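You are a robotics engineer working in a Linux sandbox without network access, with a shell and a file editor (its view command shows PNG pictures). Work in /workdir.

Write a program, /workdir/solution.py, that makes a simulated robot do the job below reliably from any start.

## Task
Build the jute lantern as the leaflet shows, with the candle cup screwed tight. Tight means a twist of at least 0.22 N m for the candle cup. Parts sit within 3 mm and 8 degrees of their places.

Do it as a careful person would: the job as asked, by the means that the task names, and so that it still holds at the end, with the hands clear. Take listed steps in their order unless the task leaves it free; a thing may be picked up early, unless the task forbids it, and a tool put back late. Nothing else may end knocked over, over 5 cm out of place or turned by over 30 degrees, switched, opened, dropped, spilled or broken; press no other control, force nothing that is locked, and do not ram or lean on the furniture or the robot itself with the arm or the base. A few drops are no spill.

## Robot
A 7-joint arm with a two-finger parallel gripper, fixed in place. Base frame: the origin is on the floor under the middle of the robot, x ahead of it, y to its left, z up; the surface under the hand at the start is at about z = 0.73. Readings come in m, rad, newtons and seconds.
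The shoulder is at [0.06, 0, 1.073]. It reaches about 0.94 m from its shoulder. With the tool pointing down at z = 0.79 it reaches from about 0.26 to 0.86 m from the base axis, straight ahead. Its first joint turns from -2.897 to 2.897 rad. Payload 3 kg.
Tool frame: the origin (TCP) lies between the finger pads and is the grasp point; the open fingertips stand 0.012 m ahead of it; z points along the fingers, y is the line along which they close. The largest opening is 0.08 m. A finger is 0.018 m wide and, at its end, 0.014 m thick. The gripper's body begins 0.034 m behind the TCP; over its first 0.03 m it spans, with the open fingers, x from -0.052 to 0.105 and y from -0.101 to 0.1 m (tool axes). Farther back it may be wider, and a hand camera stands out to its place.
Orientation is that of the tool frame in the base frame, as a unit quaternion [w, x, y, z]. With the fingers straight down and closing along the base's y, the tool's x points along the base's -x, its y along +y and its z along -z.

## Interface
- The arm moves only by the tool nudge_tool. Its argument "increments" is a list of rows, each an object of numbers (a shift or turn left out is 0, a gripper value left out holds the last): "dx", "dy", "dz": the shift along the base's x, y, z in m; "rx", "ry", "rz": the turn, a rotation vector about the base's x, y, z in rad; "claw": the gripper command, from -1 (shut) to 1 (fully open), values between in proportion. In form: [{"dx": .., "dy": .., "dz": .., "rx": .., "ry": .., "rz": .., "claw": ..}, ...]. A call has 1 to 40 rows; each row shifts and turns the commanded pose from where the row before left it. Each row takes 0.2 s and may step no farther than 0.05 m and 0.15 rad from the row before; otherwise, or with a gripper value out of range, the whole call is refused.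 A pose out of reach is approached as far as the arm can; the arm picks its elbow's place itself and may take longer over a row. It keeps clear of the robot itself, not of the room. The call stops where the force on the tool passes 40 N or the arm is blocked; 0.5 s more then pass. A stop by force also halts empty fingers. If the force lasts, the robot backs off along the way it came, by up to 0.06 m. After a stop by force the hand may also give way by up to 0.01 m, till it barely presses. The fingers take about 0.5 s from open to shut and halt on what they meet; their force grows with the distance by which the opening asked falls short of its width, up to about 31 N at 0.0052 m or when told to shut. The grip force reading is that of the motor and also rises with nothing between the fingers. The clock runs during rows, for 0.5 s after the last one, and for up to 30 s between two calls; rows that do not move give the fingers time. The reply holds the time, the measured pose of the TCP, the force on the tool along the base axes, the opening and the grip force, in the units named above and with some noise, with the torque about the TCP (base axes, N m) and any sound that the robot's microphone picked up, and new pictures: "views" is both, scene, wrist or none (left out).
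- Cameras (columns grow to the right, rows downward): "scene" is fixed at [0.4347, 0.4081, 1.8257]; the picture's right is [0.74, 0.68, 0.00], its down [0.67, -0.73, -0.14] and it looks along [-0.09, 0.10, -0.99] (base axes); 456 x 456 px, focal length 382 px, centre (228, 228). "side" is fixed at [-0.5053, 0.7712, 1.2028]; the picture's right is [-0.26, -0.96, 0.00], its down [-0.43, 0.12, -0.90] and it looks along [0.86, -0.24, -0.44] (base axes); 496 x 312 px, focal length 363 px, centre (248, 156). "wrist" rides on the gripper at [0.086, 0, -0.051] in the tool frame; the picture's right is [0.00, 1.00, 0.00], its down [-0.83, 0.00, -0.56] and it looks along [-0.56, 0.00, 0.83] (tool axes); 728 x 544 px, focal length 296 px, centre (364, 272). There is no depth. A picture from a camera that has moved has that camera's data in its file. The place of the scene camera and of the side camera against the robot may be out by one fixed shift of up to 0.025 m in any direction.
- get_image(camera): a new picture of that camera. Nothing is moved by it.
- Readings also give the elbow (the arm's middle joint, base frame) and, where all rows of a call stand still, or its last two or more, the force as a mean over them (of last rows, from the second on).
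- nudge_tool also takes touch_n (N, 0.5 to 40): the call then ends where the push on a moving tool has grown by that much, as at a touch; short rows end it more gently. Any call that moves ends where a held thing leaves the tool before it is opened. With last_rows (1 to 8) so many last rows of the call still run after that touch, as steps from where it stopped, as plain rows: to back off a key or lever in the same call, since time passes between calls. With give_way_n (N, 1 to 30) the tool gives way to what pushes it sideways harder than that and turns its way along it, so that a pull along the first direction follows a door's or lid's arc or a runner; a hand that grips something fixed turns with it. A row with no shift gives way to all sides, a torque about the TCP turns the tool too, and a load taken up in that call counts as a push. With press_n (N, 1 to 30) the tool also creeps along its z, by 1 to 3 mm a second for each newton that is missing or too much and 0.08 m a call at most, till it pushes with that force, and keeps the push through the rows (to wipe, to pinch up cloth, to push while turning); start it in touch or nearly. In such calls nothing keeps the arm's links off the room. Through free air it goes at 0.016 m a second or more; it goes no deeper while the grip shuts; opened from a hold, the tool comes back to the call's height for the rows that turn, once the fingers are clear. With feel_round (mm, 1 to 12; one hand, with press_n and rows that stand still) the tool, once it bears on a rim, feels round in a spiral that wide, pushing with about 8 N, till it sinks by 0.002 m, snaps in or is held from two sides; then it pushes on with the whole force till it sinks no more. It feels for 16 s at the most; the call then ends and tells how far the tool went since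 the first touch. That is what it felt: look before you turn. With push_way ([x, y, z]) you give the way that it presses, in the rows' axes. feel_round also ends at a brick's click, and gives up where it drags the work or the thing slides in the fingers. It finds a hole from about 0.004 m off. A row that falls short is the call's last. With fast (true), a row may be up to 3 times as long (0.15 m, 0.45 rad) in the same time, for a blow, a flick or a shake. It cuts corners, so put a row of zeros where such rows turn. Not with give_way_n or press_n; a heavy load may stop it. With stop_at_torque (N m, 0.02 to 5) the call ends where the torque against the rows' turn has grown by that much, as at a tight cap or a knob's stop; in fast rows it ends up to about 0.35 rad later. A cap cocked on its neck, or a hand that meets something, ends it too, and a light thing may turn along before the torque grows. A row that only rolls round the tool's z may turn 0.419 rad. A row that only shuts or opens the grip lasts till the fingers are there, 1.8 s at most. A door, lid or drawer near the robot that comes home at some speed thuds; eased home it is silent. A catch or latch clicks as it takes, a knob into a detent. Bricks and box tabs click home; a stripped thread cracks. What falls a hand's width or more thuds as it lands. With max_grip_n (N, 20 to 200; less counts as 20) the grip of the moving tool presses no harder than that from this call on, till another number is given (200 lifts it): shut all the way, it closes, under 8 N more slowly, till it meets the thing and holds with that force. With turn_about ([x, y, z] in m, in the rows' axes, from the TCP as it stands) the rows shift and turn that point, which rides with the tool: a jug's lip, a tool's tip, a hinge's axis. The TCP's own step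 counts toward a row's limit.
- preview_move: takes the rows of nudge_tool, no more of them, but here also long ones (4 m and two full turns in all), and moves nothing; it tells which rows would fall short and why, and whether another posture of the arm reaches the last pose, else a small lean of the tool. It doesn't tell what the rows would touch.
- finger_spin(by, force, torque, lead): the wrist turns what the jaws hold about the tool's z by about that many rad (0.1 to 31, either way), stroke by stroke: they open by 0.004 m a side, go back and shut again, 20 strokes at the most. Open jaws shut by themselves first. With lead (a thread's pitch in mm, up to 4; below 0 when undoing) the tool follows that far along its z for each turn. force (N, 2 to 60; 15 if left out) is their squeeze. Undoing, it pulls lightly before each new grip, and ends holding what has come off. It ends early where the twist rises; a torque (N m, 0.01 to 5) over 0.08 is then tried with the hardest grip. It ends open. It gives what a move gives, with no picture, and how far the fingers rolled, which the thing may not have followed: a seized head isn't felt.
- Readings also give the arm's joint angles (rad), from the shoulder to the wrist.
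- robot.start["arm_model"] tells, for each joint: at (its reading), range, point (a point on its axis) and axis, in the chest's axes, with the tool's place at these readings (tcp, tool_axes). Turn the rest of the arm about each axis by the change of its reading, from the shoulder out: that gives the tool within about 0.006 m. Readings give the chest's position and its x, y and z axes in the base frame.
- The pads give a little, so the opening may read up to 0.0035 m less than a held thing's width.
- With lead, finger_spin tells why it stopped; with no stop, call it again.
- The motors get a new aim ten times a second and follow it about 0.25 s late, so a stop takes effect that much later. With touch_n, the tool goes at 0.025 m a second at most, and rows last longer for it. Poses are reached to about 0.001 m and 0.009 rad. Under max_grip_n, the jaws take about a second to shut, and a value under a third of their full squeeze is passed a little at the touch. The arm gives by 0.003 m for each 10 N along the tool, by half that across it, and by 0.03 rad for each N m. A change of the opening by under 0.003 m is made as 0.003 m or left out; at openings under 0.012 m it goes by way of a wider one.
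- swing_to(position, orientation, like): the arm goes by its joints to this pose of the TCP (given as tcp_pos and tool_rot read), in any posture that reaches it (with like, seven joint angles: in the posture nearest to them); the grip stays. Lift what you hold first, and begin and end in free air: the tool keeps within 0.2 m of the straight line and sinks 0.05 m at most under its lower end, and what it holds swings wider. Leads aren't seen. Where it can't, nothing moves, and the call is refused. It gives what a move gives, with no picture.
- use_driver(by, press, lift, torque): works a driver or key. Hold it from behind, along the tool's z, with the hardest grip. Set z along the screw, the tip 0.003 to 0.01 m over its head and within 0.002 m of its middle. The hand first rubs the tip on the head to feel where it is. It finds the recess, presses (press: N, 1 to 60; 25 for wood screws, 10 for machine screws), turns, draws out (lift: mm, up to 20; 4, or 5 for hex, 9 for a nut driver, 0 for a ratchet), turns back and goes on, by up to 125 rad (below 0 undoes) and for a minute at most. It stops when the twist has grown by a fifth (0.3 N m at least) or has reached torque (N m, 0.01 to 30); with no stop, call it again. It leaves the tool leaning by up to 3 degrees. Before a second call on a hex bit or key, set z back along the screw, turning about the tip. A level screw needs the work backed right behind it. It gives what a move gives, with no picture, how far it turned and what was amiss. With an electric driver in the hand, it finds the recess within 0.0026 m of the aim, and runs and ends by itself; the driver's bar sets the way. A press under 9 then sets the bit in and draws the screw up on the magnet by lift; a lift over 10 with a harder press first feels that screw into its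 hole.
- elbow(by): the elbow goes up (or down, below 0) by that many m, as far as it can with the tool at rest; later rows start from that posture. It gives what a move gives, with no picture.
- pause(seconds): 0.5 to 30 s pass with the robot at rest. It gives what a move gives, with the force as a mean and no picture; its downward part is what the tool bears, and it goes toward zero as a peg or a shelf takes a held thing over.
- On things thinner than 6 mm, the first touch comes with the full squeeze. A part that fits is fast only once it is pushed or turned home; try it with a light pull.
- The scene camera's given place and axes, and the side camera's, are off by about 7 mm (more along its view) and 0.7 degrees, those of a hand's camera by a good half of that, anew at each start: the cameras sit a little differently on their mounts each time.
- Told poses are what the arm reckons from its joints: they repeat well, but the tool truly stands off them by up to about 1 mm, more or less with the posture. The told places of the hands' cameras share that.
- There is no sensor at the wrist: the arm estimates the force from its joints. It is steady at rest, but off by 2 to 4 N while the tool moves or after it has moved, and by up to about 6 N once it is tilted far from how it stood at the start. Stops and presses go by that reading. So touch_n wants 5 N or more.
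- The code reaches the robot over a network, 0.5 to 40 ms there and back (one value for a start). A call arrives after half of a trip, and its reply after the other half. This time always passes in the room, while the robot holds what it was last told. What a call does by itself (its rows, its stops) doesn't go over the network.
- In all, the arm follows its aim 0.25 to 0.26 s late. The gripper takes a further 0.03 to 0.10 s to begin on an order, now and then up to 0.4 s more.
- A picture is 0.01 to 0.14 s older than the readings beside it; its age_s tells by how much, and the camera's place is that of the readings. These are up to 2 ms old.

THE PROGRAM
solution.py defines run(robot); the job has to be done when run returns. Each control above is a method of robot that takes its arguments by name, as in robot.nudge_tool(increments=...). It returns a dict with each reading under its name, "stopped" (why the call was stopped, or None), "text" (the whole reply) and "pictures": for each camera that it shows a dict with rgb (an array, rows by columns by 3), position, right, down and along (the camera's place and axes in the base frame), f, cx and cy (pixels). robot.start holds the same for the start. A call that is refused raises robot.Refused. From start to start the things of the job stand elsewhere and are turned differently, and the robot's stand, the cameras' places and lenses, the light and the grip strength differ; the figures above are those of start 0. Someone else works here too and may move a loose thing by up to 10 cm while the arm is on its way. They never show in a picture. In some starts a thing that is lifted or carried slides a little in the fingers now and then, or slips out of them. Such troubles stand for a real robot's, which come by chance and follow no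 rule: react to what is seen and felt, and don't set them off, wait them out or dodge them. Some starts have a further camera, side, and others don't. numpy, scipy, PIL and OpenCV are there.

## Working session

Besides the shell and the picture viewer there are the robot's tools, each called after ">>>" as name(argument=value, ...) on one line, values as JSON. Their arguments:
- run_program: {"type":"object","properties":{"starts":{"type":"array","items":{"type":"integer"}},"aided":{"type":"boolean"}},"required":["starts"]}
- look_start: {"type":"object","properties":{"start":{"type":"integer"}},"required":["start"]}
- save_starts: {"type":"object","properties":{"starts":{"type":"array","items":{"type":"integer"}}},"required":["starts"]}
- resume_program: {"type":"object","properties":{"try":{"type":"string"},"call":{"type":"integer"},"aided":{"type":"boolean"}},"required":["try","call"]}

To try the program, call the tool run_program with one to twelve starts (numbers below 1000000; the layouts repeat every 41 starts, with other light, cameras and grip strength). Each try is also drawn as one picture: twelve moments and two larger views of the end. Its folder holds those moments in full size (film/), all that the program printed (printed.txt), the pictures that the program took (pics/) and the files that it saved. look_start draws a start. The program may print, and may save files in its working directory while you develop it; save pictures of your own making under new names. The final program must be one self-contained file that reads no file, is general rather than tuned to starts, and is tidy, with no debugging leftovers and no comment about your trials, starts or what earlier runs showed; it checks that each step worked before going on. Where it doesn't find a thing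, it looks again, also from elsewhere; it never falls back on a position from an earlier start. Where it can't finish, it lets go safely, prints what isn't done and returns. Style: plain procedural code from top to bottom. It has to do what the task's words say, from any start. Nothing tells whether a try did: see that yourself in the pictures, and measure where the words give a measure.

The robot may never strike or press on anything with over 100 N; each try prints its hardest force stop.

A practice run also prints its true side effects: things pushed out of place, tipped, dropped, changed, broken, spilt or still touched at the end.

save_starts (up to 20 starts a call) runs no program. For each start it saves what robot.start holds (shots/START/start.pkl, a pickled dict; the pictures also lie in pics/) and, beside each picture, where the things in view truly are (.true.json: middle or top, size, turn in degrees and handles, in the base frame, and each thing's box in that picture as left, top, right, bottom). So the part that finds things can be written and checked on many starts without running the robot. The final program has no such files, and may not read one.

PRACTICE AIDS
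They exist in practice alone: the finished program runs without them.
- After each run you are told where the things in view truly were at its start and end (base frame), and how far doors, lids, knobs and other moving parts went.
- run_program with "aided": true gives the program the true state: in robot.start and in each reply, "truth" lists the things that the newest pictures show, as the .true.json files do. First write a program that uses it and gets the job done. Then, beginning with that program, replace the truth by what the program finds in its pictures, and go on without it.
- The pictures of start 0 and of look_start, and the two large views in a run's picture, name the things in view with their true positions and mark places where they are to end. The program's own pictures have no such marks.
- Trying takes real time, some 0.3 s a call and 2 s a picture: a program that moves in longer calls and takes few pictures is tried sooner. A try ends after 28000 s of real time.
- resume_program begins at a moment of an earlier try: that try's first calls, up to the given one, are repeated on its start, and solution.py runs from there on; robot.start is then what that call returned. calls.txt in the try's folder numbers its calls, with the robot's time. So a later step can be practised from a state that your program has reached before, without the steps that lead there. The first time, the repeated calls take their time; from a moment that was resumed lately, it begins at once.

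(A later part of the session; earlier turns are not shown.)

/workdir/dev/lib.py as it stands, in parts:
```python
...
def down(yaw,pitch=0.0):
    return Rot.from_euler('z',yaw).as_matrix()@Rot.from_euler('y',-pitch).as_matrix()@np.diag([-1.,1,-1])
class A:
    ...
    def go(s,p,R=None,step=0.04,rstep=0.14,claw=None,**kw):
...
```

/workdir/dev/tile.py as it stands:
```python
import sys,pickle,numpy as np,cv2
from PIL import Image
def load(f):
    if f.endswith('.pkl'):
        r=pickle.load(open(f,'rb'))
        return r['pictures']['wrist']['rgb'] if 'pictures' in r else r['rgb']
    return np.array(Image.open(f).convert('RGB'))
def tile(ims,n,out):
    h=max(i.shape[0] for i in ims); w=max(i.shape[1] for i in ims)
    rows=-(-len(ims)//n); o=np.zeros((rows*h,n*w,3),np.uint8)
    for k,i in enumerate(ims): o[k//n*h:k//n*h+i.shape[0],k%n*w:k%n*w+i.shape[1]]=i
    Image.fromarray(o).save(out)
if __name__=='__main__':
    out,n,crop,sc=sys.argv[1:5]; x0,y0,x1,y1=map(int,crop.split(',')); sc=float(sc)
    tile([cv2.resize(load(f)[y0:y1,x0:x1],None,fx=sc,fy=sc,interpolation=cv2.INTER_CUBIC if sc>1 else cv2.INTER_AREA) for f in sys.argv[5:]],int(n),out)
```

View /workdir/v/a.png

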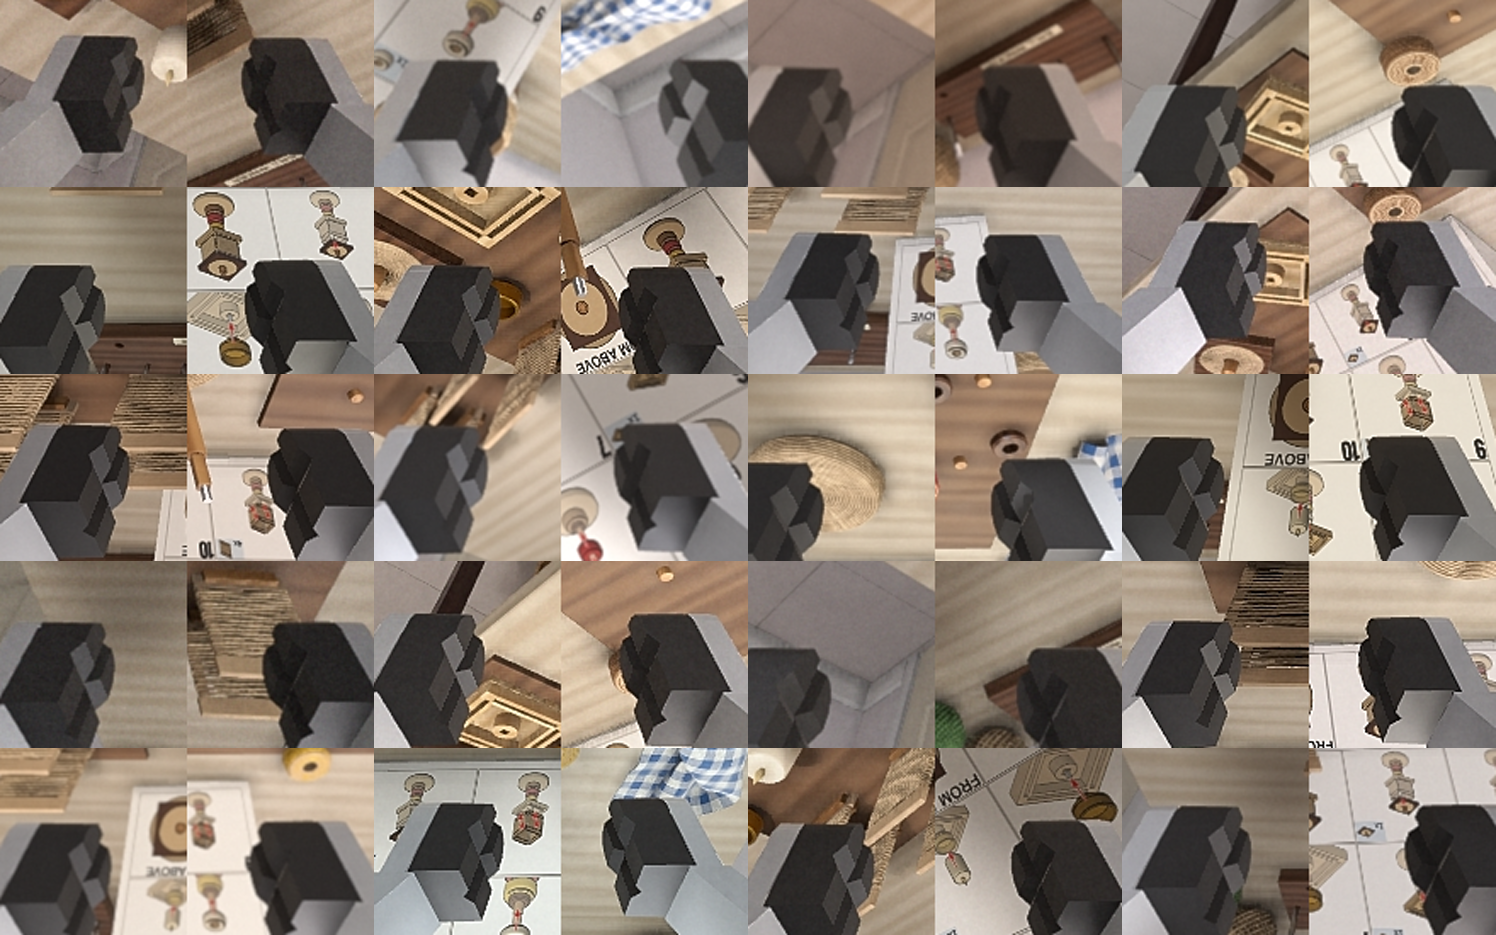

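```bash
cd /workdir; cat > dev/zoom.py <<'E'
import sys,numpy as np,cv2
sys.path.insert(0,'dev')
from tile import load,tile
def zoom(img,cx,cy,h,sc,step=10):
    M=np.array([[sc,0,-(cx-h)*sc+(sc-1)/2],[0,sc,-(cy-h)*sc+(sc-1)/2]],float)
    o=cv2.warpAffine(img,M,(int(2*h*sc),int(2*h*sc)),flags=cv2.INTER_CUBIC)
    for x in range(int(np.ceil((cx-h)/step))*step,cx+h,step):
        X=int((x-cx+h)*sc+(sc-1)/2); cv2.line(o,(X,0),(X,6),(0,255,255),1); cv2.putText(o,str(x),(X-10,16),0,.33,(0,255,255))
    for y in range(int(np.ceil((cy-h)/step))*step,cy+h,step):
        Y=int((y-cy+h)*sc+(sc-1)/2); cv2.line(o,(0,Y),(6,Y),(0,255,255),1); cv2.putText(o,str(y),(8,Y+3),0,.33,(0,255,255))
    return o
if __name__=='__main__':
    out,n=sys.argv[1:3]; ims=[]
    for a in sys.argv[3:]:
        f,x,y,h=a.split(','); h=int(h); ims.append(zoom(load(f),int(x),int(y),h,240/h,10 if h<70 else 20))
    tile(ims,int(n),out)
E
R=runs/004_start0; python3 dev/zoom.py v/a.png 3 $R/stand0.pkl,324,190,35 $R/stand1.pkl,340,135,35 $R/stand2.pkl,360,222,35 $R/stand3.pkl,340,280,35 $R/stand4.pkl,316,105,35 $R/floor0.pkl,368,102,45
```

```text
(no output)
```

View /workdir/v/a.png

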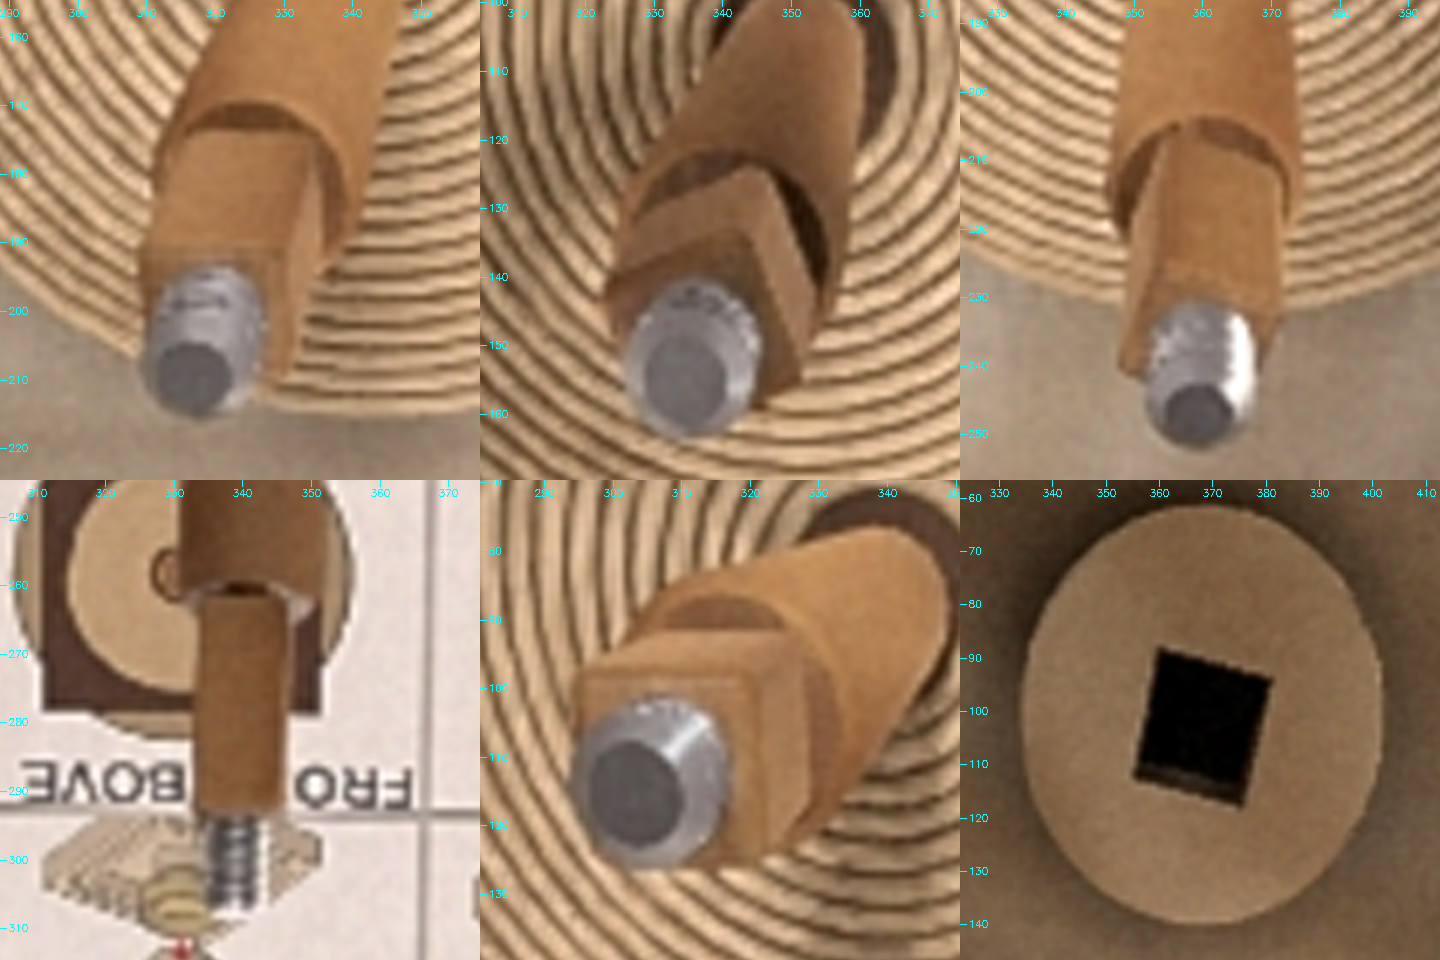

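```bash
cd /workdir; cat > dev/vis.py <<'E'
import numpy as np, cv2, pickle
from scipy.spatial.transform import Rotation as Rot
from scipy.optimize import least_squares
from PIL import Image
np.set_printoptions(suppress=True,linewidth=200,precision=4)
def loadpic(f,cam='wrist'):
    r=pickle.load(open(f,'rb')); return r['pictures'][cam]
def cam(p,m=None):
    A=np.array([p['right'],p['down'],p['along']]).T
    u,_,vt=np.linalg.svd(A); A=u@vt; P=np.array(p['position'],float)
    if m is not None:
        P=P+A@m[:3]; A=A@Rot.from_rotvec(m[3:6]).as_matrix()
    return P,A,p['f'],np.array([p['cx']-.5,p['cy']-.5])
def proj(c,X):
    q=(np.asarray(X)-c[0])@c[1]; return q[...,:2]/q[...,2:]*c[2]+c[3]
def ray(c,uv):
    uv=np.asarray(uv,float); d=np.concatenate([(uv-c[3])/c[2],np.ones(uv.shape[:-1]+(1,))],-1); return d@c[1].T
def onplane(c,uv,z):
    d=ray(c,uv); return c[0]+d*((z-c[0][2])/d[...,2:])
def rectify(p,c,centre,half,res,yaw=0,R=None):
    g=np.arange(-half,half+res/2,res); X,Y=np.meshgrid(g,-g)
    R=Rot.from_euler('z',yaw).as_matrix() if R is None else R
    uv=proj(c,np.array(centre)+X[...,None]*R[:,0]+Y[...,None]*R[:,1]).astype(np.float32)
    return cv2.remap(p['rgb'],uv[...,0],uv[...,1],cv2.INTER_CUBIC)
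def ruled(img,half,res,step=0.01):
    o=img.copy()
    for v in np.arange(-np.floor(half/step),np.floor(half/step)+.5)*step:
        X=int(round((v+half)/res)); cv2.line(o,(X,0),(X,7),(0,255,255)); cv2.putText(o,'%g'%round(v*1000,1),(X-8,18),0,.33,(0,255,255))
        cv2.line(o,(0,X),(7,X),(0,255,255)); cv2.putText(o,'%g'%round(-v*1000,1),(9,X+3),0,.33,(0,255,255))
    return o
E
cat > /tmp/a.py <<'E'
import sys; sys.path.insert(0,'dev')
from vis import *; from tile import tile
R='runs/004_start0/'
P=[loadpic(R+f'stand{i}.pkl') for i in range(5)]
top=np.array([(317.3, 209.8),(334.7,155.2),(359.3,246.7),(338.8,307.5),(303.6,115.5)])
bot=np.array([(341.6,133),(352.2,103.5),(361.6,154),(346.4,131),(338.7,86)])
from PIL import Image
extra=[('floor0',(368,103.2),(0.441,0.324,0.758)),('floor1',(114+381/1.5,229/1.5),(0.441,0.324,0.758)),('drum0',(114+427/1.5,(818-570)/1.5),(0.181,0.723,0.758)),('drum0',(114+405/1.5,(1006-570)/1.5),(0.239,0.776,0.76)),('drum0',(114+189/1.5,(710-570)/1.5),(0.211,0.649,0.756)),('drum1',(114+(1247-750)/1.5,(1007-570)/1.5),(0.028,0.759,0.76))]
E=[(loadpic(R+n+'.pkl'),u,X) for n,u,X in extra]
def res(x):
    o=[]
    for p,t,b in zip(P,top,bot):
        c=cam(p,x); o+=[(proj(c,[x[6],x[7],x[8]])-t)*3,proj(c,[x[6],x[7],x[9]])-b]
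    for p,u,X in E: o+=[(proj(cam(p,x),np.array(X)+[x[10],x[11],0])-u)*.7]
    return np.concatenate(o+[x[:3]/.004,x[3:6]/.007])
s=least_squares(res,np.r_[np.zeros(6),.334,.53,.9,.75,0,0],x_scale=.001); print(s.x,s.fun); np.save('/tmp/m0.npy',s.x)
x=s.x
tile([ruled(rectify(p,cam(p,x),[x[6],x[7],x[9]],.07,.00028,np.pi/4),.07,.00028) for p in P[:3]]+[ruled(rectify(P[3],cam(P[3],x),[x[6],x[7],z],.03,.00012,R=np.array([[.707,-.707,0],[0,0,1],[1,1,0]]).T),.03,.00012,.005) for z in (.88,)]+[ruled(rectify(P[4],cam(P[4],x),[x[6],x[7],z],.01,.00004,np.pi/4),.01,.00004,.002) for z in (x[8]-.01,x[8]-.03)],3,'v/a.png')
E
python3 /tmp/a.py
```

```text
[-0.0016  0.0002 -0.0107 -0.0103 -0.0029 -0.0052  0.3495  0.5207  0.896   0.7533 -0.0001  0.0009] [-2.1974  1.5948 -0.0061  1.0265  0.9882  0.3932 -0.4809  2.3097  0.8759 -0.7493  0.6111  1.735   0.0024 -0.6746 -0.4805 -1.1392  0.1798 -0.9853  0.8274 -0.0309 -0.1172 -0.6399 -0.4829 -1.6706
 -0.5479  0.3804  0.4801 -0.7134  0.048   0.5571  0.3824 -1.0741 -0.4009  0.0503 -2.6693 -1.4772 -0.4099 -0.7366]
```

View /workdir/v/a.png

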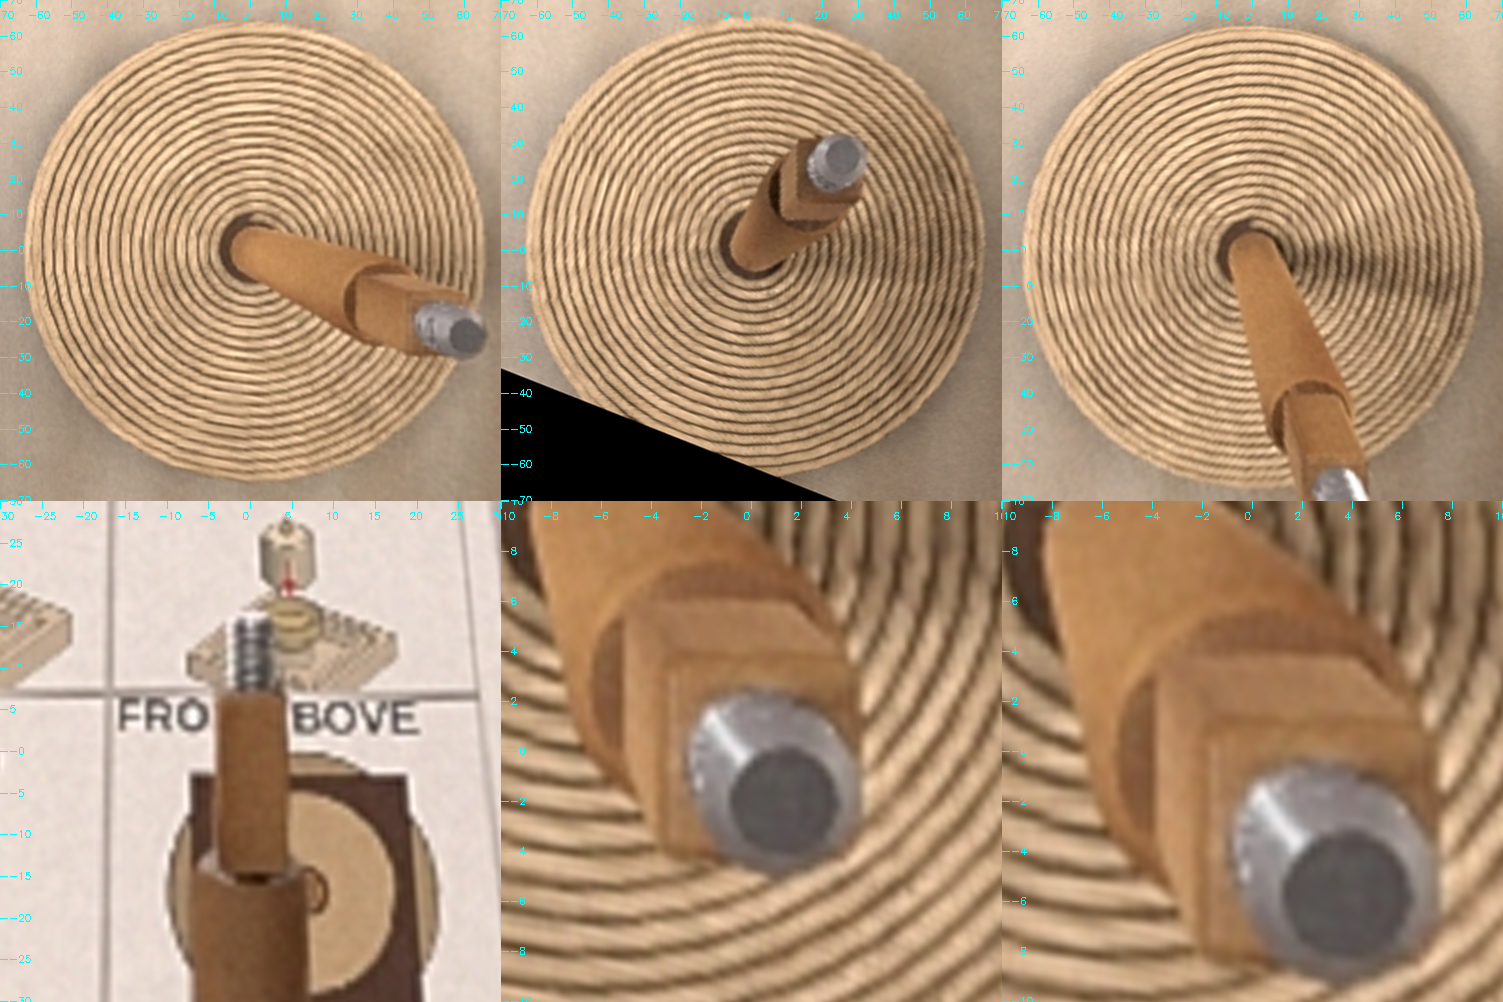

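```bash
cd /workdir; cat > /tmp/a.py <<'E'
import sys; sys.path.insert(0,'dev')
from vis import *; from tile import tile
R='runs/004_start0/'; x=np.load('/tmp/m0.npy')
def rv(n,c,h,yaw=0,step=.005,Rm=None):
    p=loadpic(R+n+'.pkl'); return ruled(rectify(p,cam(p,x),np.array(c)+[x[10],x[11],0],h,h/250,np.radians(yaw),Rm),h,h/250,step)
tile([rv('floor0',(.441,.324,.758),.06,32,.01),rv('floor0',(.441,.324,.758),.016,32,.002),rv('floor1',(.441,.324,.758),.06,32,.01),
rv('cup0',(.507,.237,.762),.025),rv('drum0',(.181,.723,.758),.025),rv('drum1',(.122,.611,.748),.025),
rv('roof0',(.55,.111,.753),.06,45,.01),rv('candle0',(.66,.203,.778),.025),rv('panel1',(.565,.417,.828),.05,45,.01)],3,'v/a.png')
E
python3 /tmp/a.py
```

```text
(no output)
```

View /workdir/v/a.png

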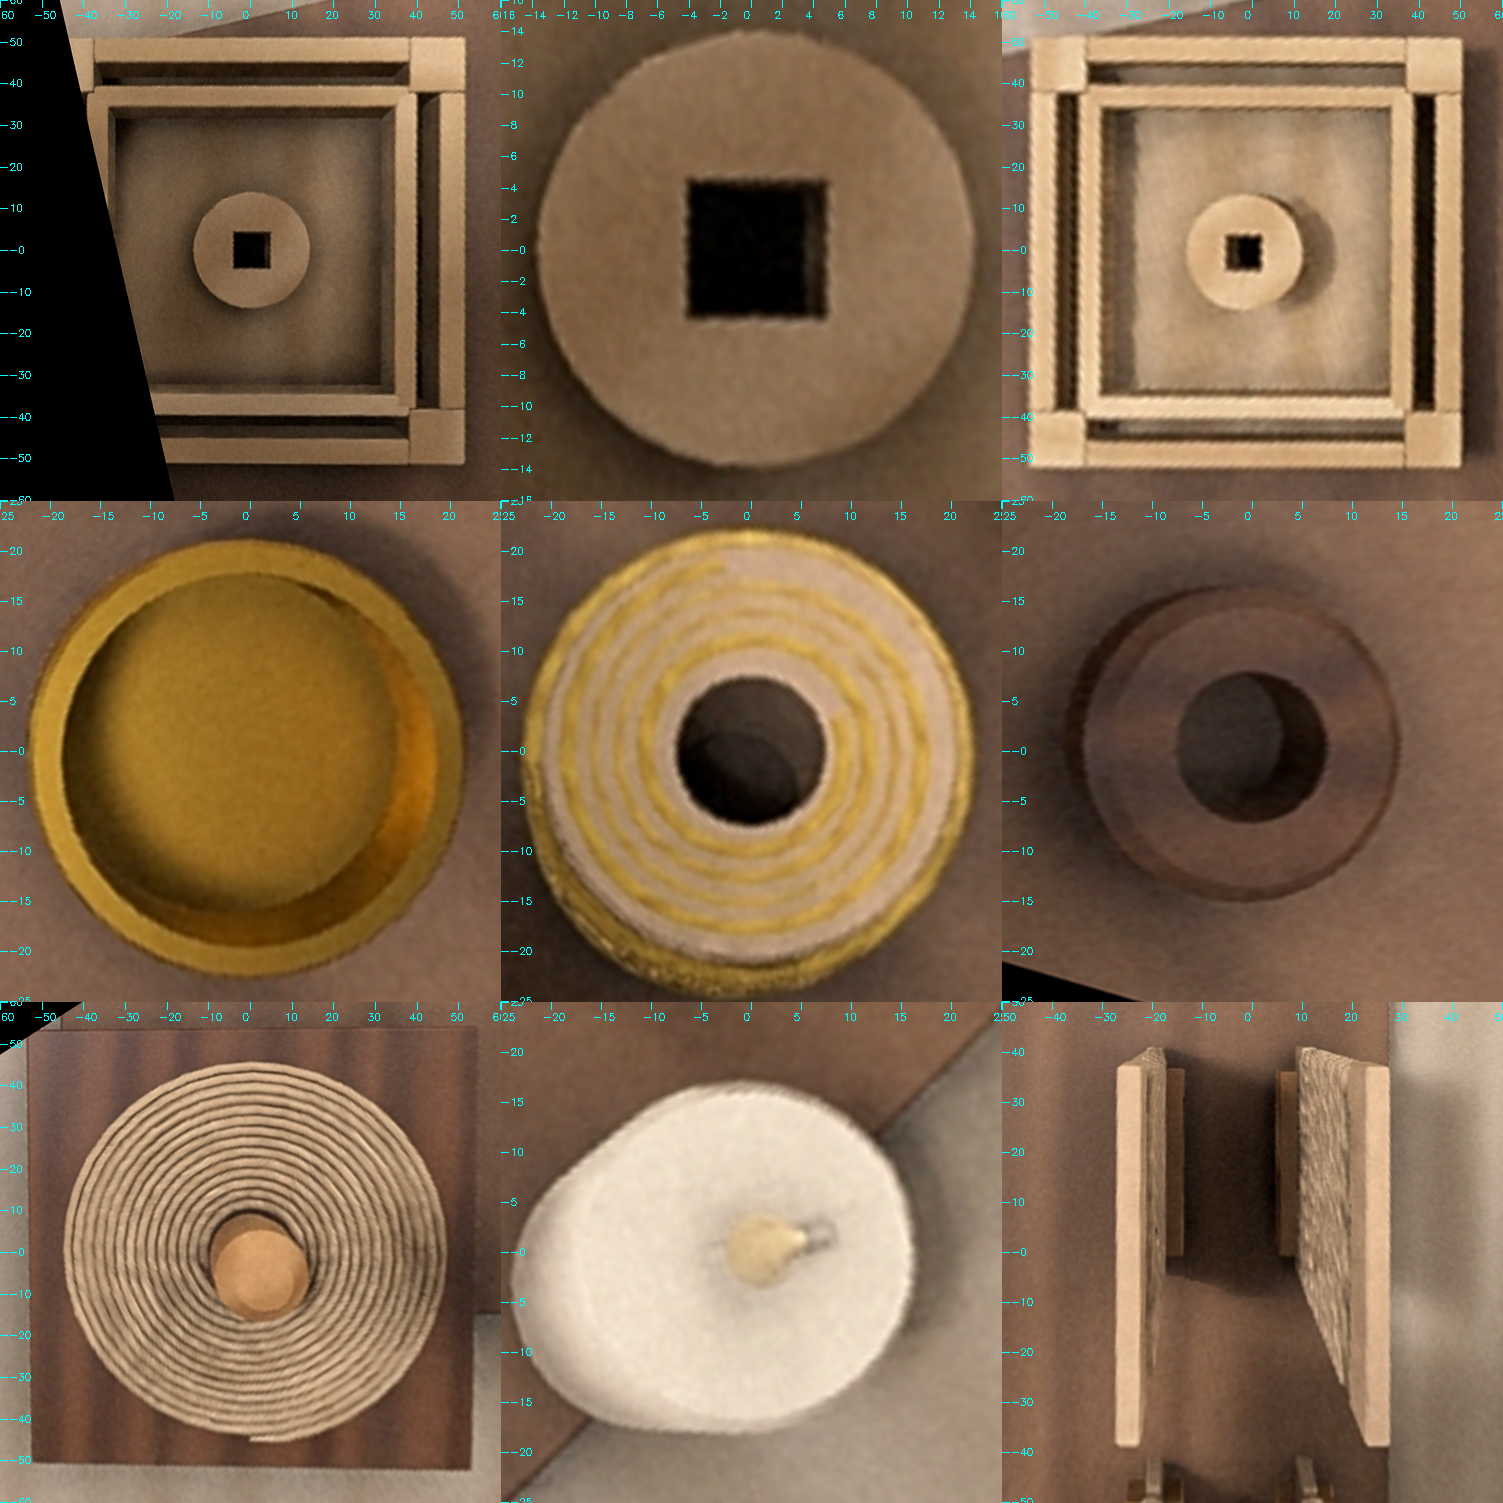

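```bash
cd /workdir; cat dev/lib.py > solution.py; cat >> solution.py <<'E'
np.set_printoptions(suppress=True,linewidth=200,precision=4)
def run(robot):
    a=A(robot)
    y=np.pi/4
    def show(t,R=down(y)):
        l=a.last; print(t,l['t'],l['tcp_pos'],np.round(Rot.from_matrix(a.R()@R.T).as_rotvec(),3),l['force'],l['ft_torque'],l['grip_width'],l['finger_force'],l['stopped'])
    def n(t,rows,**kw):
        a.last=robot.nudge_tool(increments=rows,**kw); show(t)
    a.go([0.35,0.45,1.0],down(y)); show('go')
    for i in range(3): n('zero',[{}])
    for i in range(6): n('dx.2',[{'dx':.0002}])
    for i in range(6): n('-dx.2',[{'dx':-.0002}])
    for i in range(4): n('dy.5',[{'dy':.0005}])
    for i in range(4): n('-dy.5',[{'dy':-.0005}])
    for i in range(3): n('dz-1cm',[{'dz':-.01}])
    for i in range(3): n('rx',[{'rx':.003}])
    for i in range(3): n('-rx',[{'rx':-.003}])
    for i in range(3): n('rz',[{'rz':.003}])
    n('still',[{}]*4)
    for c in (0,-.5,-.75,-1,1): n('claw',[{'claw':c}])
    for i in range(3):
        a.go([0.35,0.45,1.0],down(y)); show('go')
E
```

```text
(no output)
```

>>> run_program(starts=[0])

```text
start 0: the program ran to its end; ended at 36 s after 45 calls; force stops 0; side effects: none; picture: runs/005_start0/film.png
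truly, at the start (base frame, m): wound drum middle [0.239, 0.776, 0.749], turned 48.0 degrees; walnut disc middle [-0.041, 0.732, 0.743], turned -51.0 degrees; wound drum middle [0.028, 0.759, 0.749], turned 159.0 degrees; walnut disc middle [0.059, 0.654, 0.743], turned -139.0 degrees; wound drum middle [0.181, 0.723, 0.748], turned 85.0 degrees; walnut disc middle [0.122, 0.611, 0.743], turned -121.0 degrees; wound drum middle [0.211, 0.649, 0.747], turned -84.0 degrees; slotted lantern floor middle [0.441, 0.324, 0.748], turned 122.0 degrees; battery candle middle [0.66, 0.203, 0.764], turned 144.0 degrees; wound shade panel middle [0.548, 0.4, 0.783], turned -45.0 degrees; wound shade panel middle [0.583, 0.435, 0.783], turned -45.0 degrees; wound shade panel middle [0.647, 0.301, 0.783], turned -45.0 degrees; wound shade panel middle [0.682, 0.336, 0.783], turned -45.0 degrees; lantern roof middle [0.55, 0.111, 0.755], turned -45.0 degrees; candle cup middle [0.507, 0.237, 0.75], turned -12.0 degrees; shade board middle [0.537, 0.29, 0.739], turned -45.0 degrees
truly, at the end (base frame, m): wound drum middle [0.239, 0.776, 0.749], turned 48.0 degrees; walnut disc middle [-0.041, 0.732, 0.743], turned -51.0 degrees; wound drum middle [0.028, 0.759, 0.749], turned 159.0 degrees; walnut disc middle [0.059, 0.654, 0.743], turned -139.0 degrees; wound drum middle [0.181, 0.723, 0.748], turned 85.0 degrees; walnut disc middle [0.122, 0.611, 0.743], turned -121.0 degrees; wound drum middle [0.211, 0.649, 0.747], turned -84.0 degrees; slotted lantern floor middle [0.441, 0.324, 0.748], turned 122.0 degrees; battery candle middle [0.66, 0.203, 0.764], turned 144.0 degrees; wound shade panel middle [0.548, 0.4, 0.783], turned -45.0 degrees; wound shade panel middle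 [0.583, 0.435, 0.783], turned -45.0 degrees; wound shade panel middle [0.647, 0.301, 0.783], turned -45.0 degrees; wound shade panel middle [0.682, 0.336, 0.783], turned -45.0 degrees; lantern roof middle [0.55, 0.111, 0.755], turned -45.0 degrees; candle cup middle [0.507, 0.237, 0.75], turned -12.0 degrees; lantern foot middle [0.35, 0.52, 0.813], turned -45.0 degrees
504, 1.0001] [-0.002 -0.001  0.   ] [1.1, 2.7, 0.7] [-0.36, 0.15, -0.05] 0.0802 0.0 None
-dy.5 18.8 [0.3504, 0.4504, 0.9999] [-0.002 -0.001  0.   ] [1.0, 2.5, 0.7] [-0.34, 0.15, -0.06] 0.0802 0.1 None
dz-1cm 19.5 [0.3505, 0.4501, 0.9897] [-0.002 -0.001  0.   ] [1.2, 2.9, 1.7] [-0.38, 0.02, 0.02] 0.0802 0.2 None
dz-1cm 20.2 [0.3503, 0.4503, 0.9803] [-0.002 -0.001  0.   ] [1.6, 2.8, 2.2] [-0.22, 0.13, 0.05] 0.0802 0.1 None
dz-1cm 21.0 [0.3505, 0.4502, 0.97] [-0.002 -0.001  0.   ] [2.1, 2.1, 3.0] [-0.26, 0.13, 0.04] 0.0802 0.1 None
rx 21.7 [0.3504, 0.4501, 0.9703] [-0.002 -0.001  0.002] [2.4, 2.1, 3.0] [-0.27, 0.15, 0.04] 0.0802 0.2 None
rx 22.4 [0.3504, 0.4501, 0.9703] [-0.002 -0.001  0.002] [2.2, 2.2, 3.1] [-0.27, 0.14, 0.03] 0.0802 0.0 None
rx 23.2 [0.3505, 0.4499, 0.9703] [ 0.012 -0.002  0.003] [1.8, 2.9, 2.2] [-0.39, 0.14, 0.07] 0.0802 0.1 None
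-rx 23.9 [0.3505, 0.4499, 0.9703] [ 0.012 -0.002  0.   ] [1.9, 2.8, 2.4] [-0.37, 0.14, 0.07] 0.0802 0.1 None
-rx 24.7 [0.3505, 0.45, 0.9695] [ 0.003 -0.001  0.   ] [0.9, 2.2, 1.7] [-0.21, 0.12, -0.05] 0.0802 0.0 None
-rx 25.4 [0.3506, 0.4503, 0.9702] [ 0.003 -0.001  0.   ] [1.2, 2.3, 1.9] [-0.19, 0.18, -0.09] 0.0802 0.0 None
rz 26.1 [0.3506, 0.4502, 0.9702] [ 0.003 -0.001  0.   ] [1.0, 2.0, 2.0] [-0.16, 0.16, -0.09] 0.0802 0.0 None
rz 26.9 [0.3506, 0.4502, 0.9701] [ 0.003 -0.001  0.009] [1.2, 2.4, 1.8] [-0.23, 0.14, -0.07] 0.0802 0.1 None
rz 27.6 [0.3506, 0.4502, 0.9702] [ 0.003 -0.001  0.009] [1.3, 2.6, 1.8] [-0.25, 0.15, -0.07] 0.0802 0.0 None
still 28.9 [0.3506, 0.4502, 0.9702] [ 0.003 -0.001  0.009] [1.3, 2.3, 1.7] [-0.22, 0.16, -0.07] 0.0802 0.0 None
claw 30.1 [0.3506, 0.4502, 0.9701] [ 0.003 -0.001  0.009] [1.2, 2.7, 1.7] [-0.26, 0.15, -0.06] 0.0399 0.1 None
claw 31.0 [0.3506, 0.4502, 0.9702] [ 0.003 -0.001  0.009] [1.3, 2.4, 1.8] [-0.23, 0.15, -0.07] 0.0201 0.0 None
claw 31.9 [0.3506, 0.4502, 0.9702] [ 0.003 -0.001  0.009] [1.1, 2.3, 1.7] [-0.23, 0.13, -0.07] 0.0099 0.1 None
claw 32.9 [0.3506, 0.4502, 0.9702] [ 0.003 -0.001  0.009] [1.2, 2.5, 1.9] [-0.24, 0.14, -0.07] 0.0 24.3 None
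claw 34.0 [0.3506, 0.4502, 0.9702] [ 0.003 -0.001  0.009] [1.3, 2.5, 1.7] [-0.24, 0.15, -0.07] 0.0794 0.0 None
go 34.7 [0.35, 0.4493, 1.0002] [-0.002  0.004  0.   ] [1.0, 1.8, -0.3] [-0.12, 0.15, -0.16] 0.0794 0.1 None
go 35.5 [0.3492, 0.4505, 1.0] [ 0.003 -0.001  0.   ] [1.1, 2.0, 1.4] [-0.25, 0.11, -0.16] 0.0794 0.1 None
go 36.2 [0.3505, 0.4502, 1.0002] [-0.006 -0.002  0.   ] [1.3, 2.4, 2.0] [-0.3, 0.13, -0.02] 0.0794 0.1 None
```

```bash
cd /workdir; cat runs/005_start0/printed.txt
```

```text
go 1.9 [0.35, 0.4501, 1.0001] [-0.002 -0.001  0.003] [1.5, 1.7, 0.4] [-0.11, 0.16, -0.07] 0.0802 0.0 None
zero 2.6 [0.35, 0.4501, 1.0002] [-0.002 -0.001  0.002] [1.5, 1.8, 0.5] [-0.12, 0.16, -0.08] 0.0802 0.0 None
zero 3.4 [0.35, 0.4501, 1.0002] [-0.002 -0.001  0.002] [1.2, 1.9, 0.3] [-0.13, 0.14, -0.08] 0.0802 0.0 None
zero 4.1 [0.35, 0.4501, 1.0001] [-0.002 -0.001  0.002] [1.4, 1.9, 0.6] [-0.13, 0.15, -0.08] 0.0802 0.2 None
dx.2 4.8 [0.35, 0.4501, 1.0002] [-0.002 -0.001  0.002] [1.3, 1.8, 0.6] [-0.12, 0.15, -0.08] 0.0802 0.1 None
dx.2 5.6 [0.35, 0.4501, 1.0001] [-0.002 -0.001  0.002] [1.4, 2.1, 0.6] [-0.15, 0.15, -0.07] 0.0802 0.0 None
dx.2 6.3 [0.3508, 0.4506, 1.0] [-0.002 -0.001  0.002] [0.9, 0.9, 0.8] [-0.06, 0.02, -0.05] 0.0802 0.1 None
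dx.2 7.0 [0.3509, 0.4506, 1.0001] [-0.002 -0.001  0.002] [0.8, 1.3, 1.0] [-0.1, 0.01, -0.05] 0.0802 0.0 None
dx.2 7.8 [0.3515, 0.45, 1.0002] [-0.002 -0.001  0.002] [0.7, 1.2, 0.6] [-0.15, 0.04, -0.05] 0.0802 0.1 None
dx.2 8.5 [0.3515, 0.45, 1.0002] [-0.002 -0.001  0.002] [0.6, 1.2, 0.6] [-0.15, 0.03, -0.05] 0.0802 0.1 None
-dx.2 9.2 [0.3514, 0.45, 1.0002] [-0.002 -0.001  0.002] [0.8, 1.2, 0.7] [-0.15, 0.06, -0.05] 0.0802 0.0 None
-dx.2 10.0 [0.3515, 0.45, 1.0002] [-0.002 -0.001  0.002] [0.8, 1.2, 0.8] [-0.15, 0.05, -0.05] 0.0802 0.0 None
-dx.2 10.7 [0.3514, 0.45, 1.0002] [-0.002 -0.001  0.002] [0.8, 1.2, 0.7] [-0.15, 0.05, -0.05] 0.0802 0.0 None
-dx.2 11.4 [0.3509, 0.4506, 1.0002] [-0.002 -0.001  0.   ] [1.2, 1.6, 0.8] [-0.14, 0.1, -0.05] 0.0802 0.1 None
-dx.2 12.2 [0.3505, 0.4502, 1.0001] [-0.002 -0.001  0.   ] [1.1, 1.7, 0.6] [-0.2, 0.12, -0.02] 0.0802 0.1 None
-dx.2 12.9 [0.3506, 0.4501, 1.0] [-0.002 -0.001  0.   ] [1.1, 1.7, 1.0] [-0.22, 0.11, -0.03] 0.0802 0.1 None
dy.5 13.6 [0.3506, 0.4501, 1.0] [-0.002 -0.001  0.   ] [1.0, 1.8, 0.8] [-0.22, 0.1, -0.03] 0.0802 0.0 None
dy.5 14.4 [0.3498, 0.4513, 1.0] [-0.002 -0.001  0.   ] [1.9, 1.4, 1.1] [-0.19, 0.1, 0.0] 0.0802 0.0 None
dy.5 15.1 [0.3507, 0.4516, 0.9998] [-0.002 -0.001  0.   ] [1.3, 1.8, 1.4] [-0.3, 0.12, 0.06] 0.0802 0.0 None
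dy.5 15.8 [0.3506, 0.4516, 1.0] [-0.002 -0.001  0.   ] [1.3, 1.9, 1.2] [-0.3, 0.11, 0.06] 0.0802 0.0 None
-dy.5 16.6 [0.3506, 0.4516, 1.0] [-0.002 -0.001  0.   ] [1.0, 2.1, 1.1] [-0.33, 0.09, 0.05] 0.0802 0.1 None
-dy.5 17.3 [0.3506, 0.4516, 0.9999] [-0.002 -0.001  0.   ] [1.2, 1.7, 1.2] [-0.29, 0.11, 0.06] 0.0802 0.1 None
-dy.5 18.0 [0.3504, 0.4504, 1.0001] [-0.002 -0.001  0.   ] [1.1, 2.7, 0.7] [-0.36, 0.15, -0.05] 0.0802 0.0 None
-dy.5 18.8 [0.3504, 0.4504, 0.9999] [-0.002 -0.001  0.   ] [1.0, 2.5, 0.7] [-0.34, 0.15, -0.06] 0.0802 0.1 None
dz-1cm 19.5 [0.3505, 0.4501, 0.9897] [-0.002 -0.001  0.   ] [1.2, 2.9, 1.7] [-0.38, 0.02, 0.02] 0.0802 0.2 None
dz-1cm 20.2 [0.3503, 0.4503, 0.9803] [-0.002 -0.001  0.   ] [1.6, 2.8, 2.2] [-0.22, 0.13, 0.05] 0.0802 0.1 None
dz-1cm 21.0 [0.3505, 0.4502, 0.97] [-0.002 -0.001  0.   ] [2.1, 2.1, 3.0] [-0.26, 0.13, 0.04] 0.0802 0.1 None
rx 21.7 [0.3504, 0.4501, 0.9703] [-0.002 -0.001  0.002] [2.4, 2.1, 3.0] [-0.27, 0.15, 0.04] 0.0802 0.2 None
rx 22.4 [0.3504, 0.4501, 0.9703] [-0.002 -0.001  0.002] [2.2, 2.2, 3.1] [-0.27, 0.14, 0.03] 0.0802 0.0 None
rx 23.2 [0.3505, 0.4499, 0.9703] [ 0.012 -0.002  0.003] [1.8, 2.9, 2.2] [-0.39, 0.14, 0.07] 0.0802 0.1 None
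-rx 23.9 [0.3505, 0.4499, 0.9703] [ 0.012 -0.002  0.   ] [1.9, 2.8, 2.4] [-0.37, 0.14, 0.07] 0.0802 0.1 None
-rx 24.7 [0.3505, 0.45, 0.9695] [ 0.003 -0.001  0.   ] [0.9, 2.2, 1.7] [-0.21, 0.12, -0.05] 0.0802 0.0 None
-rx 25.4 [0.3506, 0.4503, 0.9702] [ 0.003 -0.001  0.   ] [1.2, 2.3, 1.9] [-0.19, 0.18, -0.09] 0.0802 0.0 None
rz 26.1 [0.3506, 0.4502, 0.9702] [ 0.003 -0.001  0.   ] [1.0, 2.0, 2.0] [-0.16, 0.16, -0.09] 0.0802 0.0 None
rz 26.9 [0.3506, 0.4502, 0.9701] [ 0.003 -0.001  0.009] [1.2, 2.4, 1.8] [-0.23, 0.14, -0.07] 0.0802 0.1 None
rz 27.6 [0.3506, 0.4502, 0.9702] [ 0.003 -0.001  0.009] [1.3, 2.6, 1.8] [-0.25, 0.15, -0.07] 0.0802 0.0 None
still 28.9 [0.3506, 0.4502, 0.9702] [ 0.003 -0.001  0.009] [1.3, 2.3, 1.7] [-0.22, 0.16, -0.07] 0.0802 0.0 None
claw 30.1 [0.3506, 0.4502, 0.9701] [ 0.003 -0.001  0.009] [1.2, 2.7, 1.7] [-0.26, 0.15, -0.06] 0.0399 0.1 None
claw 31.0 [0.3506, 0.4502, 0.9702] [ 0.003 -0.001  0.009] [1.3, 2.4, 1.8] [-0.23, 0.15, -0.07] 0.0201 0.0 None
claw 31.9 [0.3506, 0.4502, 0.9702] [ 0.003 -0.001  0.009] [1.1, 2.3, 1.7] [-0.23, 0.13, -0.07] 0.0099 0.1 None
claw 32.9 [0.3506, 0.4502, 0.9702] [ 0.003 -0.001  0.009] [1.2, 2.5, 1.9] [-0.24, 0.14, -0.07] 0.0 24.3 None
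claw 34.0 [0.3506, 0.4502, 0.9702] [ 0.003 -0.001  0.009] [1.3, 2.5, 1.7] [-0.24, 0.15, -0.07] 0.0794 0.0 None
go 34.7 [0.35, 0.4493, 1.0002] [-0.002  0.004  0.   ] [1.0, 1.8, -0.3] [-0.12, 0.15, -0.16] 0.0794 0.1 None
go 35.5 [0.3492, 0.4505, 1.0] [ 0.003 -0.001  0.   ] [1.1, 2.0, 1.4] [-0.25, 0.11, -0.16] 0.0794 0.1 None
go 36.2 [0.3505, 0.4502, 1.0002] [-0.006 -0.002  0.   ] [1.3, 2.4, 2.0] [-0.3, 0.13, -0.02] 0.0794 0.1 None
```

```bash
cd /workdir; cat > dev/lib2.py <<'E'
import numpy as np, pickle
from scipy.spatial.transform import Rotation as Rot
np.set_printoptions(suppress=True,linewidth=200,precision=4)
def rot_of(q): return Rot.from_quat([q[1],q[2],q[3],q[0]]).as_matrix()
def down(yaw,pitch=0.0):
    return Rot.from_euler('z',yaw).as_matrix()@Rot.from_euler('y',-pitch).as_matrix()@np.diag([-1.,1,-1])
class A:
    def __init__(s,robot):
        s.r=robot; s.last=robot.start; s.sync()
    def sync(s): s.cp=s.pos(); s.cR=s.R()
    def pos(s): return np.array(s.last['tcp_pos'])
    def R(s): return rot_of(s.last['tool_rot'])
    def show(s,t):
        l=s.last; print(t,l['t'],l['tcp_pos'],np.round(Rot.from_matrix(s.R()@s.cR.T).as_rotvec(),3),l['force'],l['ft_torque'],l['grip_width'],l['finger_force'],l['stopped'],[(k,v) for k,v in l.items() if k not in ('stopped', 'text', 't', 'tcp_pos', 'tool_rot', 'force', 'ft_torque', 'grip_width', 'finger_force', 'joint angles', 'elbow', "joints allow a turn about the tool's z of", 'chest position', 'chest axes','pictures','truth','arm_model')])
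    def go(s,p,R=None,step=0.04,rstep=0.14,w=None,**kw):
        R=s.cR if R is None else R
        d=np.array(p)-s.cp; v=Rot.from_matrix(R@s.cR.T).as_rotvec()
        n=int(max(1,np.ceil(np.linalg.norm(d)/step),np.ceil(np.linalg.norm(v)/rstep)))
        row=dict(zip(('dx','dy','dz','rx','ry','rz'),map(float,np.r_[d,v]/n)))
        if w is not None: row['claw']=w/.04-1
        s.cp=np.array(p,float); s.cR=R
        while n>0:
            s.last=s.r.nudge_tool(increments=[row]*min(n,40),**kw); n-=40
            if s.last['stopped']: s.show('STOP'); s.cp=s.pos(); break
        return s.last
    def z(s,z,**kw): return s.go([s.cp[0],s.cp[1],z],**kw)
    def grip(s,w,n=1,**kw):
        s.last=s.r.nudge_tool(increments=[{'claw':w/.04-1}]*n,**kw); return s.last
    def snap(s,name,cam='wrist'):
        r=s.r.get_image(camera=cam); r['last']={k:v for k,v in s.last.items() if k!='pictures'}
        pickle.dump(r,open(name+'.pkl','wb')); return r
E
cat dev/lib2.py > solution.py; cat >> solution.py <<'E'
def run(robot):
    a=A(robot)
    y=np.pi/4; S=[0.3497,0.5196]
    a.z(0.96)
    parts=[((0.239,0.776),.058,.022,y+.6),((0.122,0.611),.032,.01,y),((0.028,0.759),.052,.022,y+1.0),((0.059,0.654),.032,.01,y+.6),((0.181,0.723),.046,.02,y+.3),((-0.041,0.732),.032,.01,y+1.2),((0.211,0.649),.04,.018,y)]
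    for i,(p,d,h,yaw) in enumerate(parts):
        a.go([*p,0.96],down(yaw),w=min(.08,d+.016))
        zg=max(0.7515,0.738+h-.003)
        a.z(zg+.03); a.snap(f'p{i}a')
        a.z(zg,touch_n=8); a.grip(0); a.show('grip'); a.snap(f'p{i}b')
        a.z(0.96); a.go([*S,0.96],down(y)); a.show('over'); a.snap(f'p{i}c')
        a.z(0.90+zg-.738); a.z(0.866,touch_n=8); a.show('down'); a.snap(f'p{i}d')
        a.grip(d+.012,3); a.show('open'); a.snap(f'p{i}e')
        a.z(0.96)
E
```

```text
(no output)
```

>>> run_program(starts=[0])

```text
start 0: the program ran to its end; ended at 121 s after 106 calls; force stops 0; side effects: none; picture: runs/006_start0/film.png
truly, at the start (base frame, m): wound drum middle [0.239, 0.776, 0.749], turned 48.0 degrees; walnut disc middle [-0.041, 0.732, 0.743], turned -51.0 degrees; wound drum middle [0.028, 0.759, 0.749], turned 159.0 degrees; walnut disc middle [0.059, 0.654, 0.743], turned -139.0 degrees; wound drum middle [0.181, 0.723, 0.748], turned 85.0 degrees; walnut disc middle [0.122, 0.611, 0.743], turned -121.0 degrees; wound drum middle [0.211, 0.649, 0.747], turned -84.0 degrees; slotted lantern floor middle [0.441, 0.324, 0.748], turned 122.0 degrees; battery candle middle [0.66, 0.203, 0.764], turned 144.0 degrees; wound shade panel middle [0.548, 0.4, 0.783], turned -45.0 degrees; wound shade panel middle [0.583, 0.435, 0.783], turned -45.0 degrees; wound shade panel middle [0.647, 0.301, 0.783], turned -45.0 degrees; wound shade panel middle [0.682, 0.336, 0.783], turned -45.0 degrees; lantern roof middle [0.55, 0.111, 0.755], turned -45.0 degrees; candle cup middle [0.507, 0.237, 0.75], turned -12.0 degrees; shade board middle [0.537, 0.29, 0.739], turned -45.0 degrees
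truly, at the end (base frame, m): wound drum middle [0.35, 0.52, 0.765], turned 14.0 degrees; walnut disc middle [0.35, 0.519, 0.843], turned -120.0 degrees; wound drum middle [0.351, 0.52, 0.797], turned 120.0 degrees; walnut disc middle [0.35, 0.52, 0.813], turned -174.0 degrees; wound drum middle [0.35, 0.52, 0.828], turned 65.0 degrees; walnut disc middle [0.35, 0.52, 0.781], turned -121.0 degrees; wound drum middle [0.35, 0.519, 0.857], turned -85.0 degrees; slotted lantern floor middle [0.441, 0.324, 0.748], turned 122.0 degrees; battery candle middle [0.66, 0.203, 0.764], turned 144.0 degrees; wound shade panel middle [0.548, 0.4, 0.783], turned -45.0 degrees; wound shade panel middle [0.583, 0.435, 0.783], turned -45.0 degrees; wound shade panel middle [0.647, 0.301, 0.783], turned -45.0 degrees; wound shade panel middle [0.682, 0.336, 0.783], turned -45.0 degrees; lantern roof middle [0.55, 0.111, 0.755], turned -45.0 degrees; candle cup middle [0.507, 0.237, 0.75], turned -12.0 degrees; lantern foot middle [0.35, 0.52, 0.813], turned -45.0 degrees
lies on the row's line, as far along as the tool got [('stopped in row 2', "the force on the tool changed by as much as was asked; the commanded pose now lies on the row's line, as far along as the tool got")]
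down 84.3 [0.3504, 0.5203, 0.881] [0.002 0.001 0.   ] [-0.4, 1.5, 1.0] [-0.05, -0.12, 0.03] 0.0437 31.1 stopped in row 2: the force on the tool changed by as much as was asked; the commanded pose now lies on the row's line, as far along as the tool got [('stopped in row 2', "the force on the tool changed by as much as was asked; the commanded pose now lies on the row's line, as far along as the tool got")]
open 85.7 [0.3496, 0.5209, 0.8809] [0. 0. 0.] [-0.2, 1.4, 0.8] [-0.11, -0.07, -0.03] 0.0578 0.0 None [('mean force', [-0.29, 1.36, 0.85])]
grip 94.7 [-0.0414, 0.7316, 0.752] [ 0.002 -0.004 -0.002] [1.2, 2.9, 2.6] [-0.32, 0.03, 0.07] 0.0304 31.2 None [('mean force', [1.0, 2.82, 2.67])]
over 99.7 [0.3494, 0.5192, 0.9608] [0.002 0.001 0.   ] [0.7, 1.9, 0.5] [-0.24, 0.03, -0.09] 0.0304 31.4 None []
down 103.1 [0.3494, 0.5195, 0.8667] [-0.002 -0.001  0.   ] [1.6, 1.5, 0.9] [-0.11, 0.12, 0.13] 0.0304 31.9 None []
open 104.5 [0.3494, 0.5194, 0.8668] [-0.002 -0.001  0.   ] [1.5, 1.4, 0.9] [-0.11, 0.11, 0.12] 0.0445 0.0 None [('mean force', [1.47, 1.48, 0.78])]
grip 112.1 [0.211, 0.6488, 0.7537] [0. 0. 0.] [1.0, 0.3, 1.6] [-0.01, 0.13, 0.06] 0.0338 29.6 None [('mean force', [1.22, 0.37, 1.62])]
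over 115.4 [0.3498, 0.5194, 0.9609] [0. 0. 0.] [0.8, 2.8, -0.4] [-0.35, 0.11, -0.04] 0.0338 29.5 None []
STOP 118.8 [0.3498, 0.5194, 0.8792] [-0.002 -0.001  0.   ] [1.6, 2.1, -0.4] [-0.17, 0.16, 0.04] 0.0376 31.1 stopped in row 2: the force on the tool changed by as much as was asked; the commanded pose now lies on the row's line, as far along as the tool got [('stopped in row 2', "the force on the tool changed by as much as was asked; the commanded pose now lies on the row's line, as far along as the tool got")]
down 118.8 [0.3498, 0.5194, 0.8792] [-0.002 -0.001  0.   ] [1.6, 2.1, -0.4] [-0.17, 0.16, 0.04] 0.0376 31.1 stopped in row 2: the force on the tool changed by as much as was asked; the commanded pose now lies on the row's line, as far along as the tool got [('stopped in row 2', "the force on the tool changed by as much as was asked; the commanded pose now lies on the row's line, as far along as the tool got")]
open 120.0 [0.3501, 0.5196, 0.8799] [-0.002 -0.001  0.   ] [1.4, 1.6, -0.5] [-0.16, 0.12, 0.01] 0.0521 0.0 None [('mean force', [1.46, 1.59, -0.58])]
```

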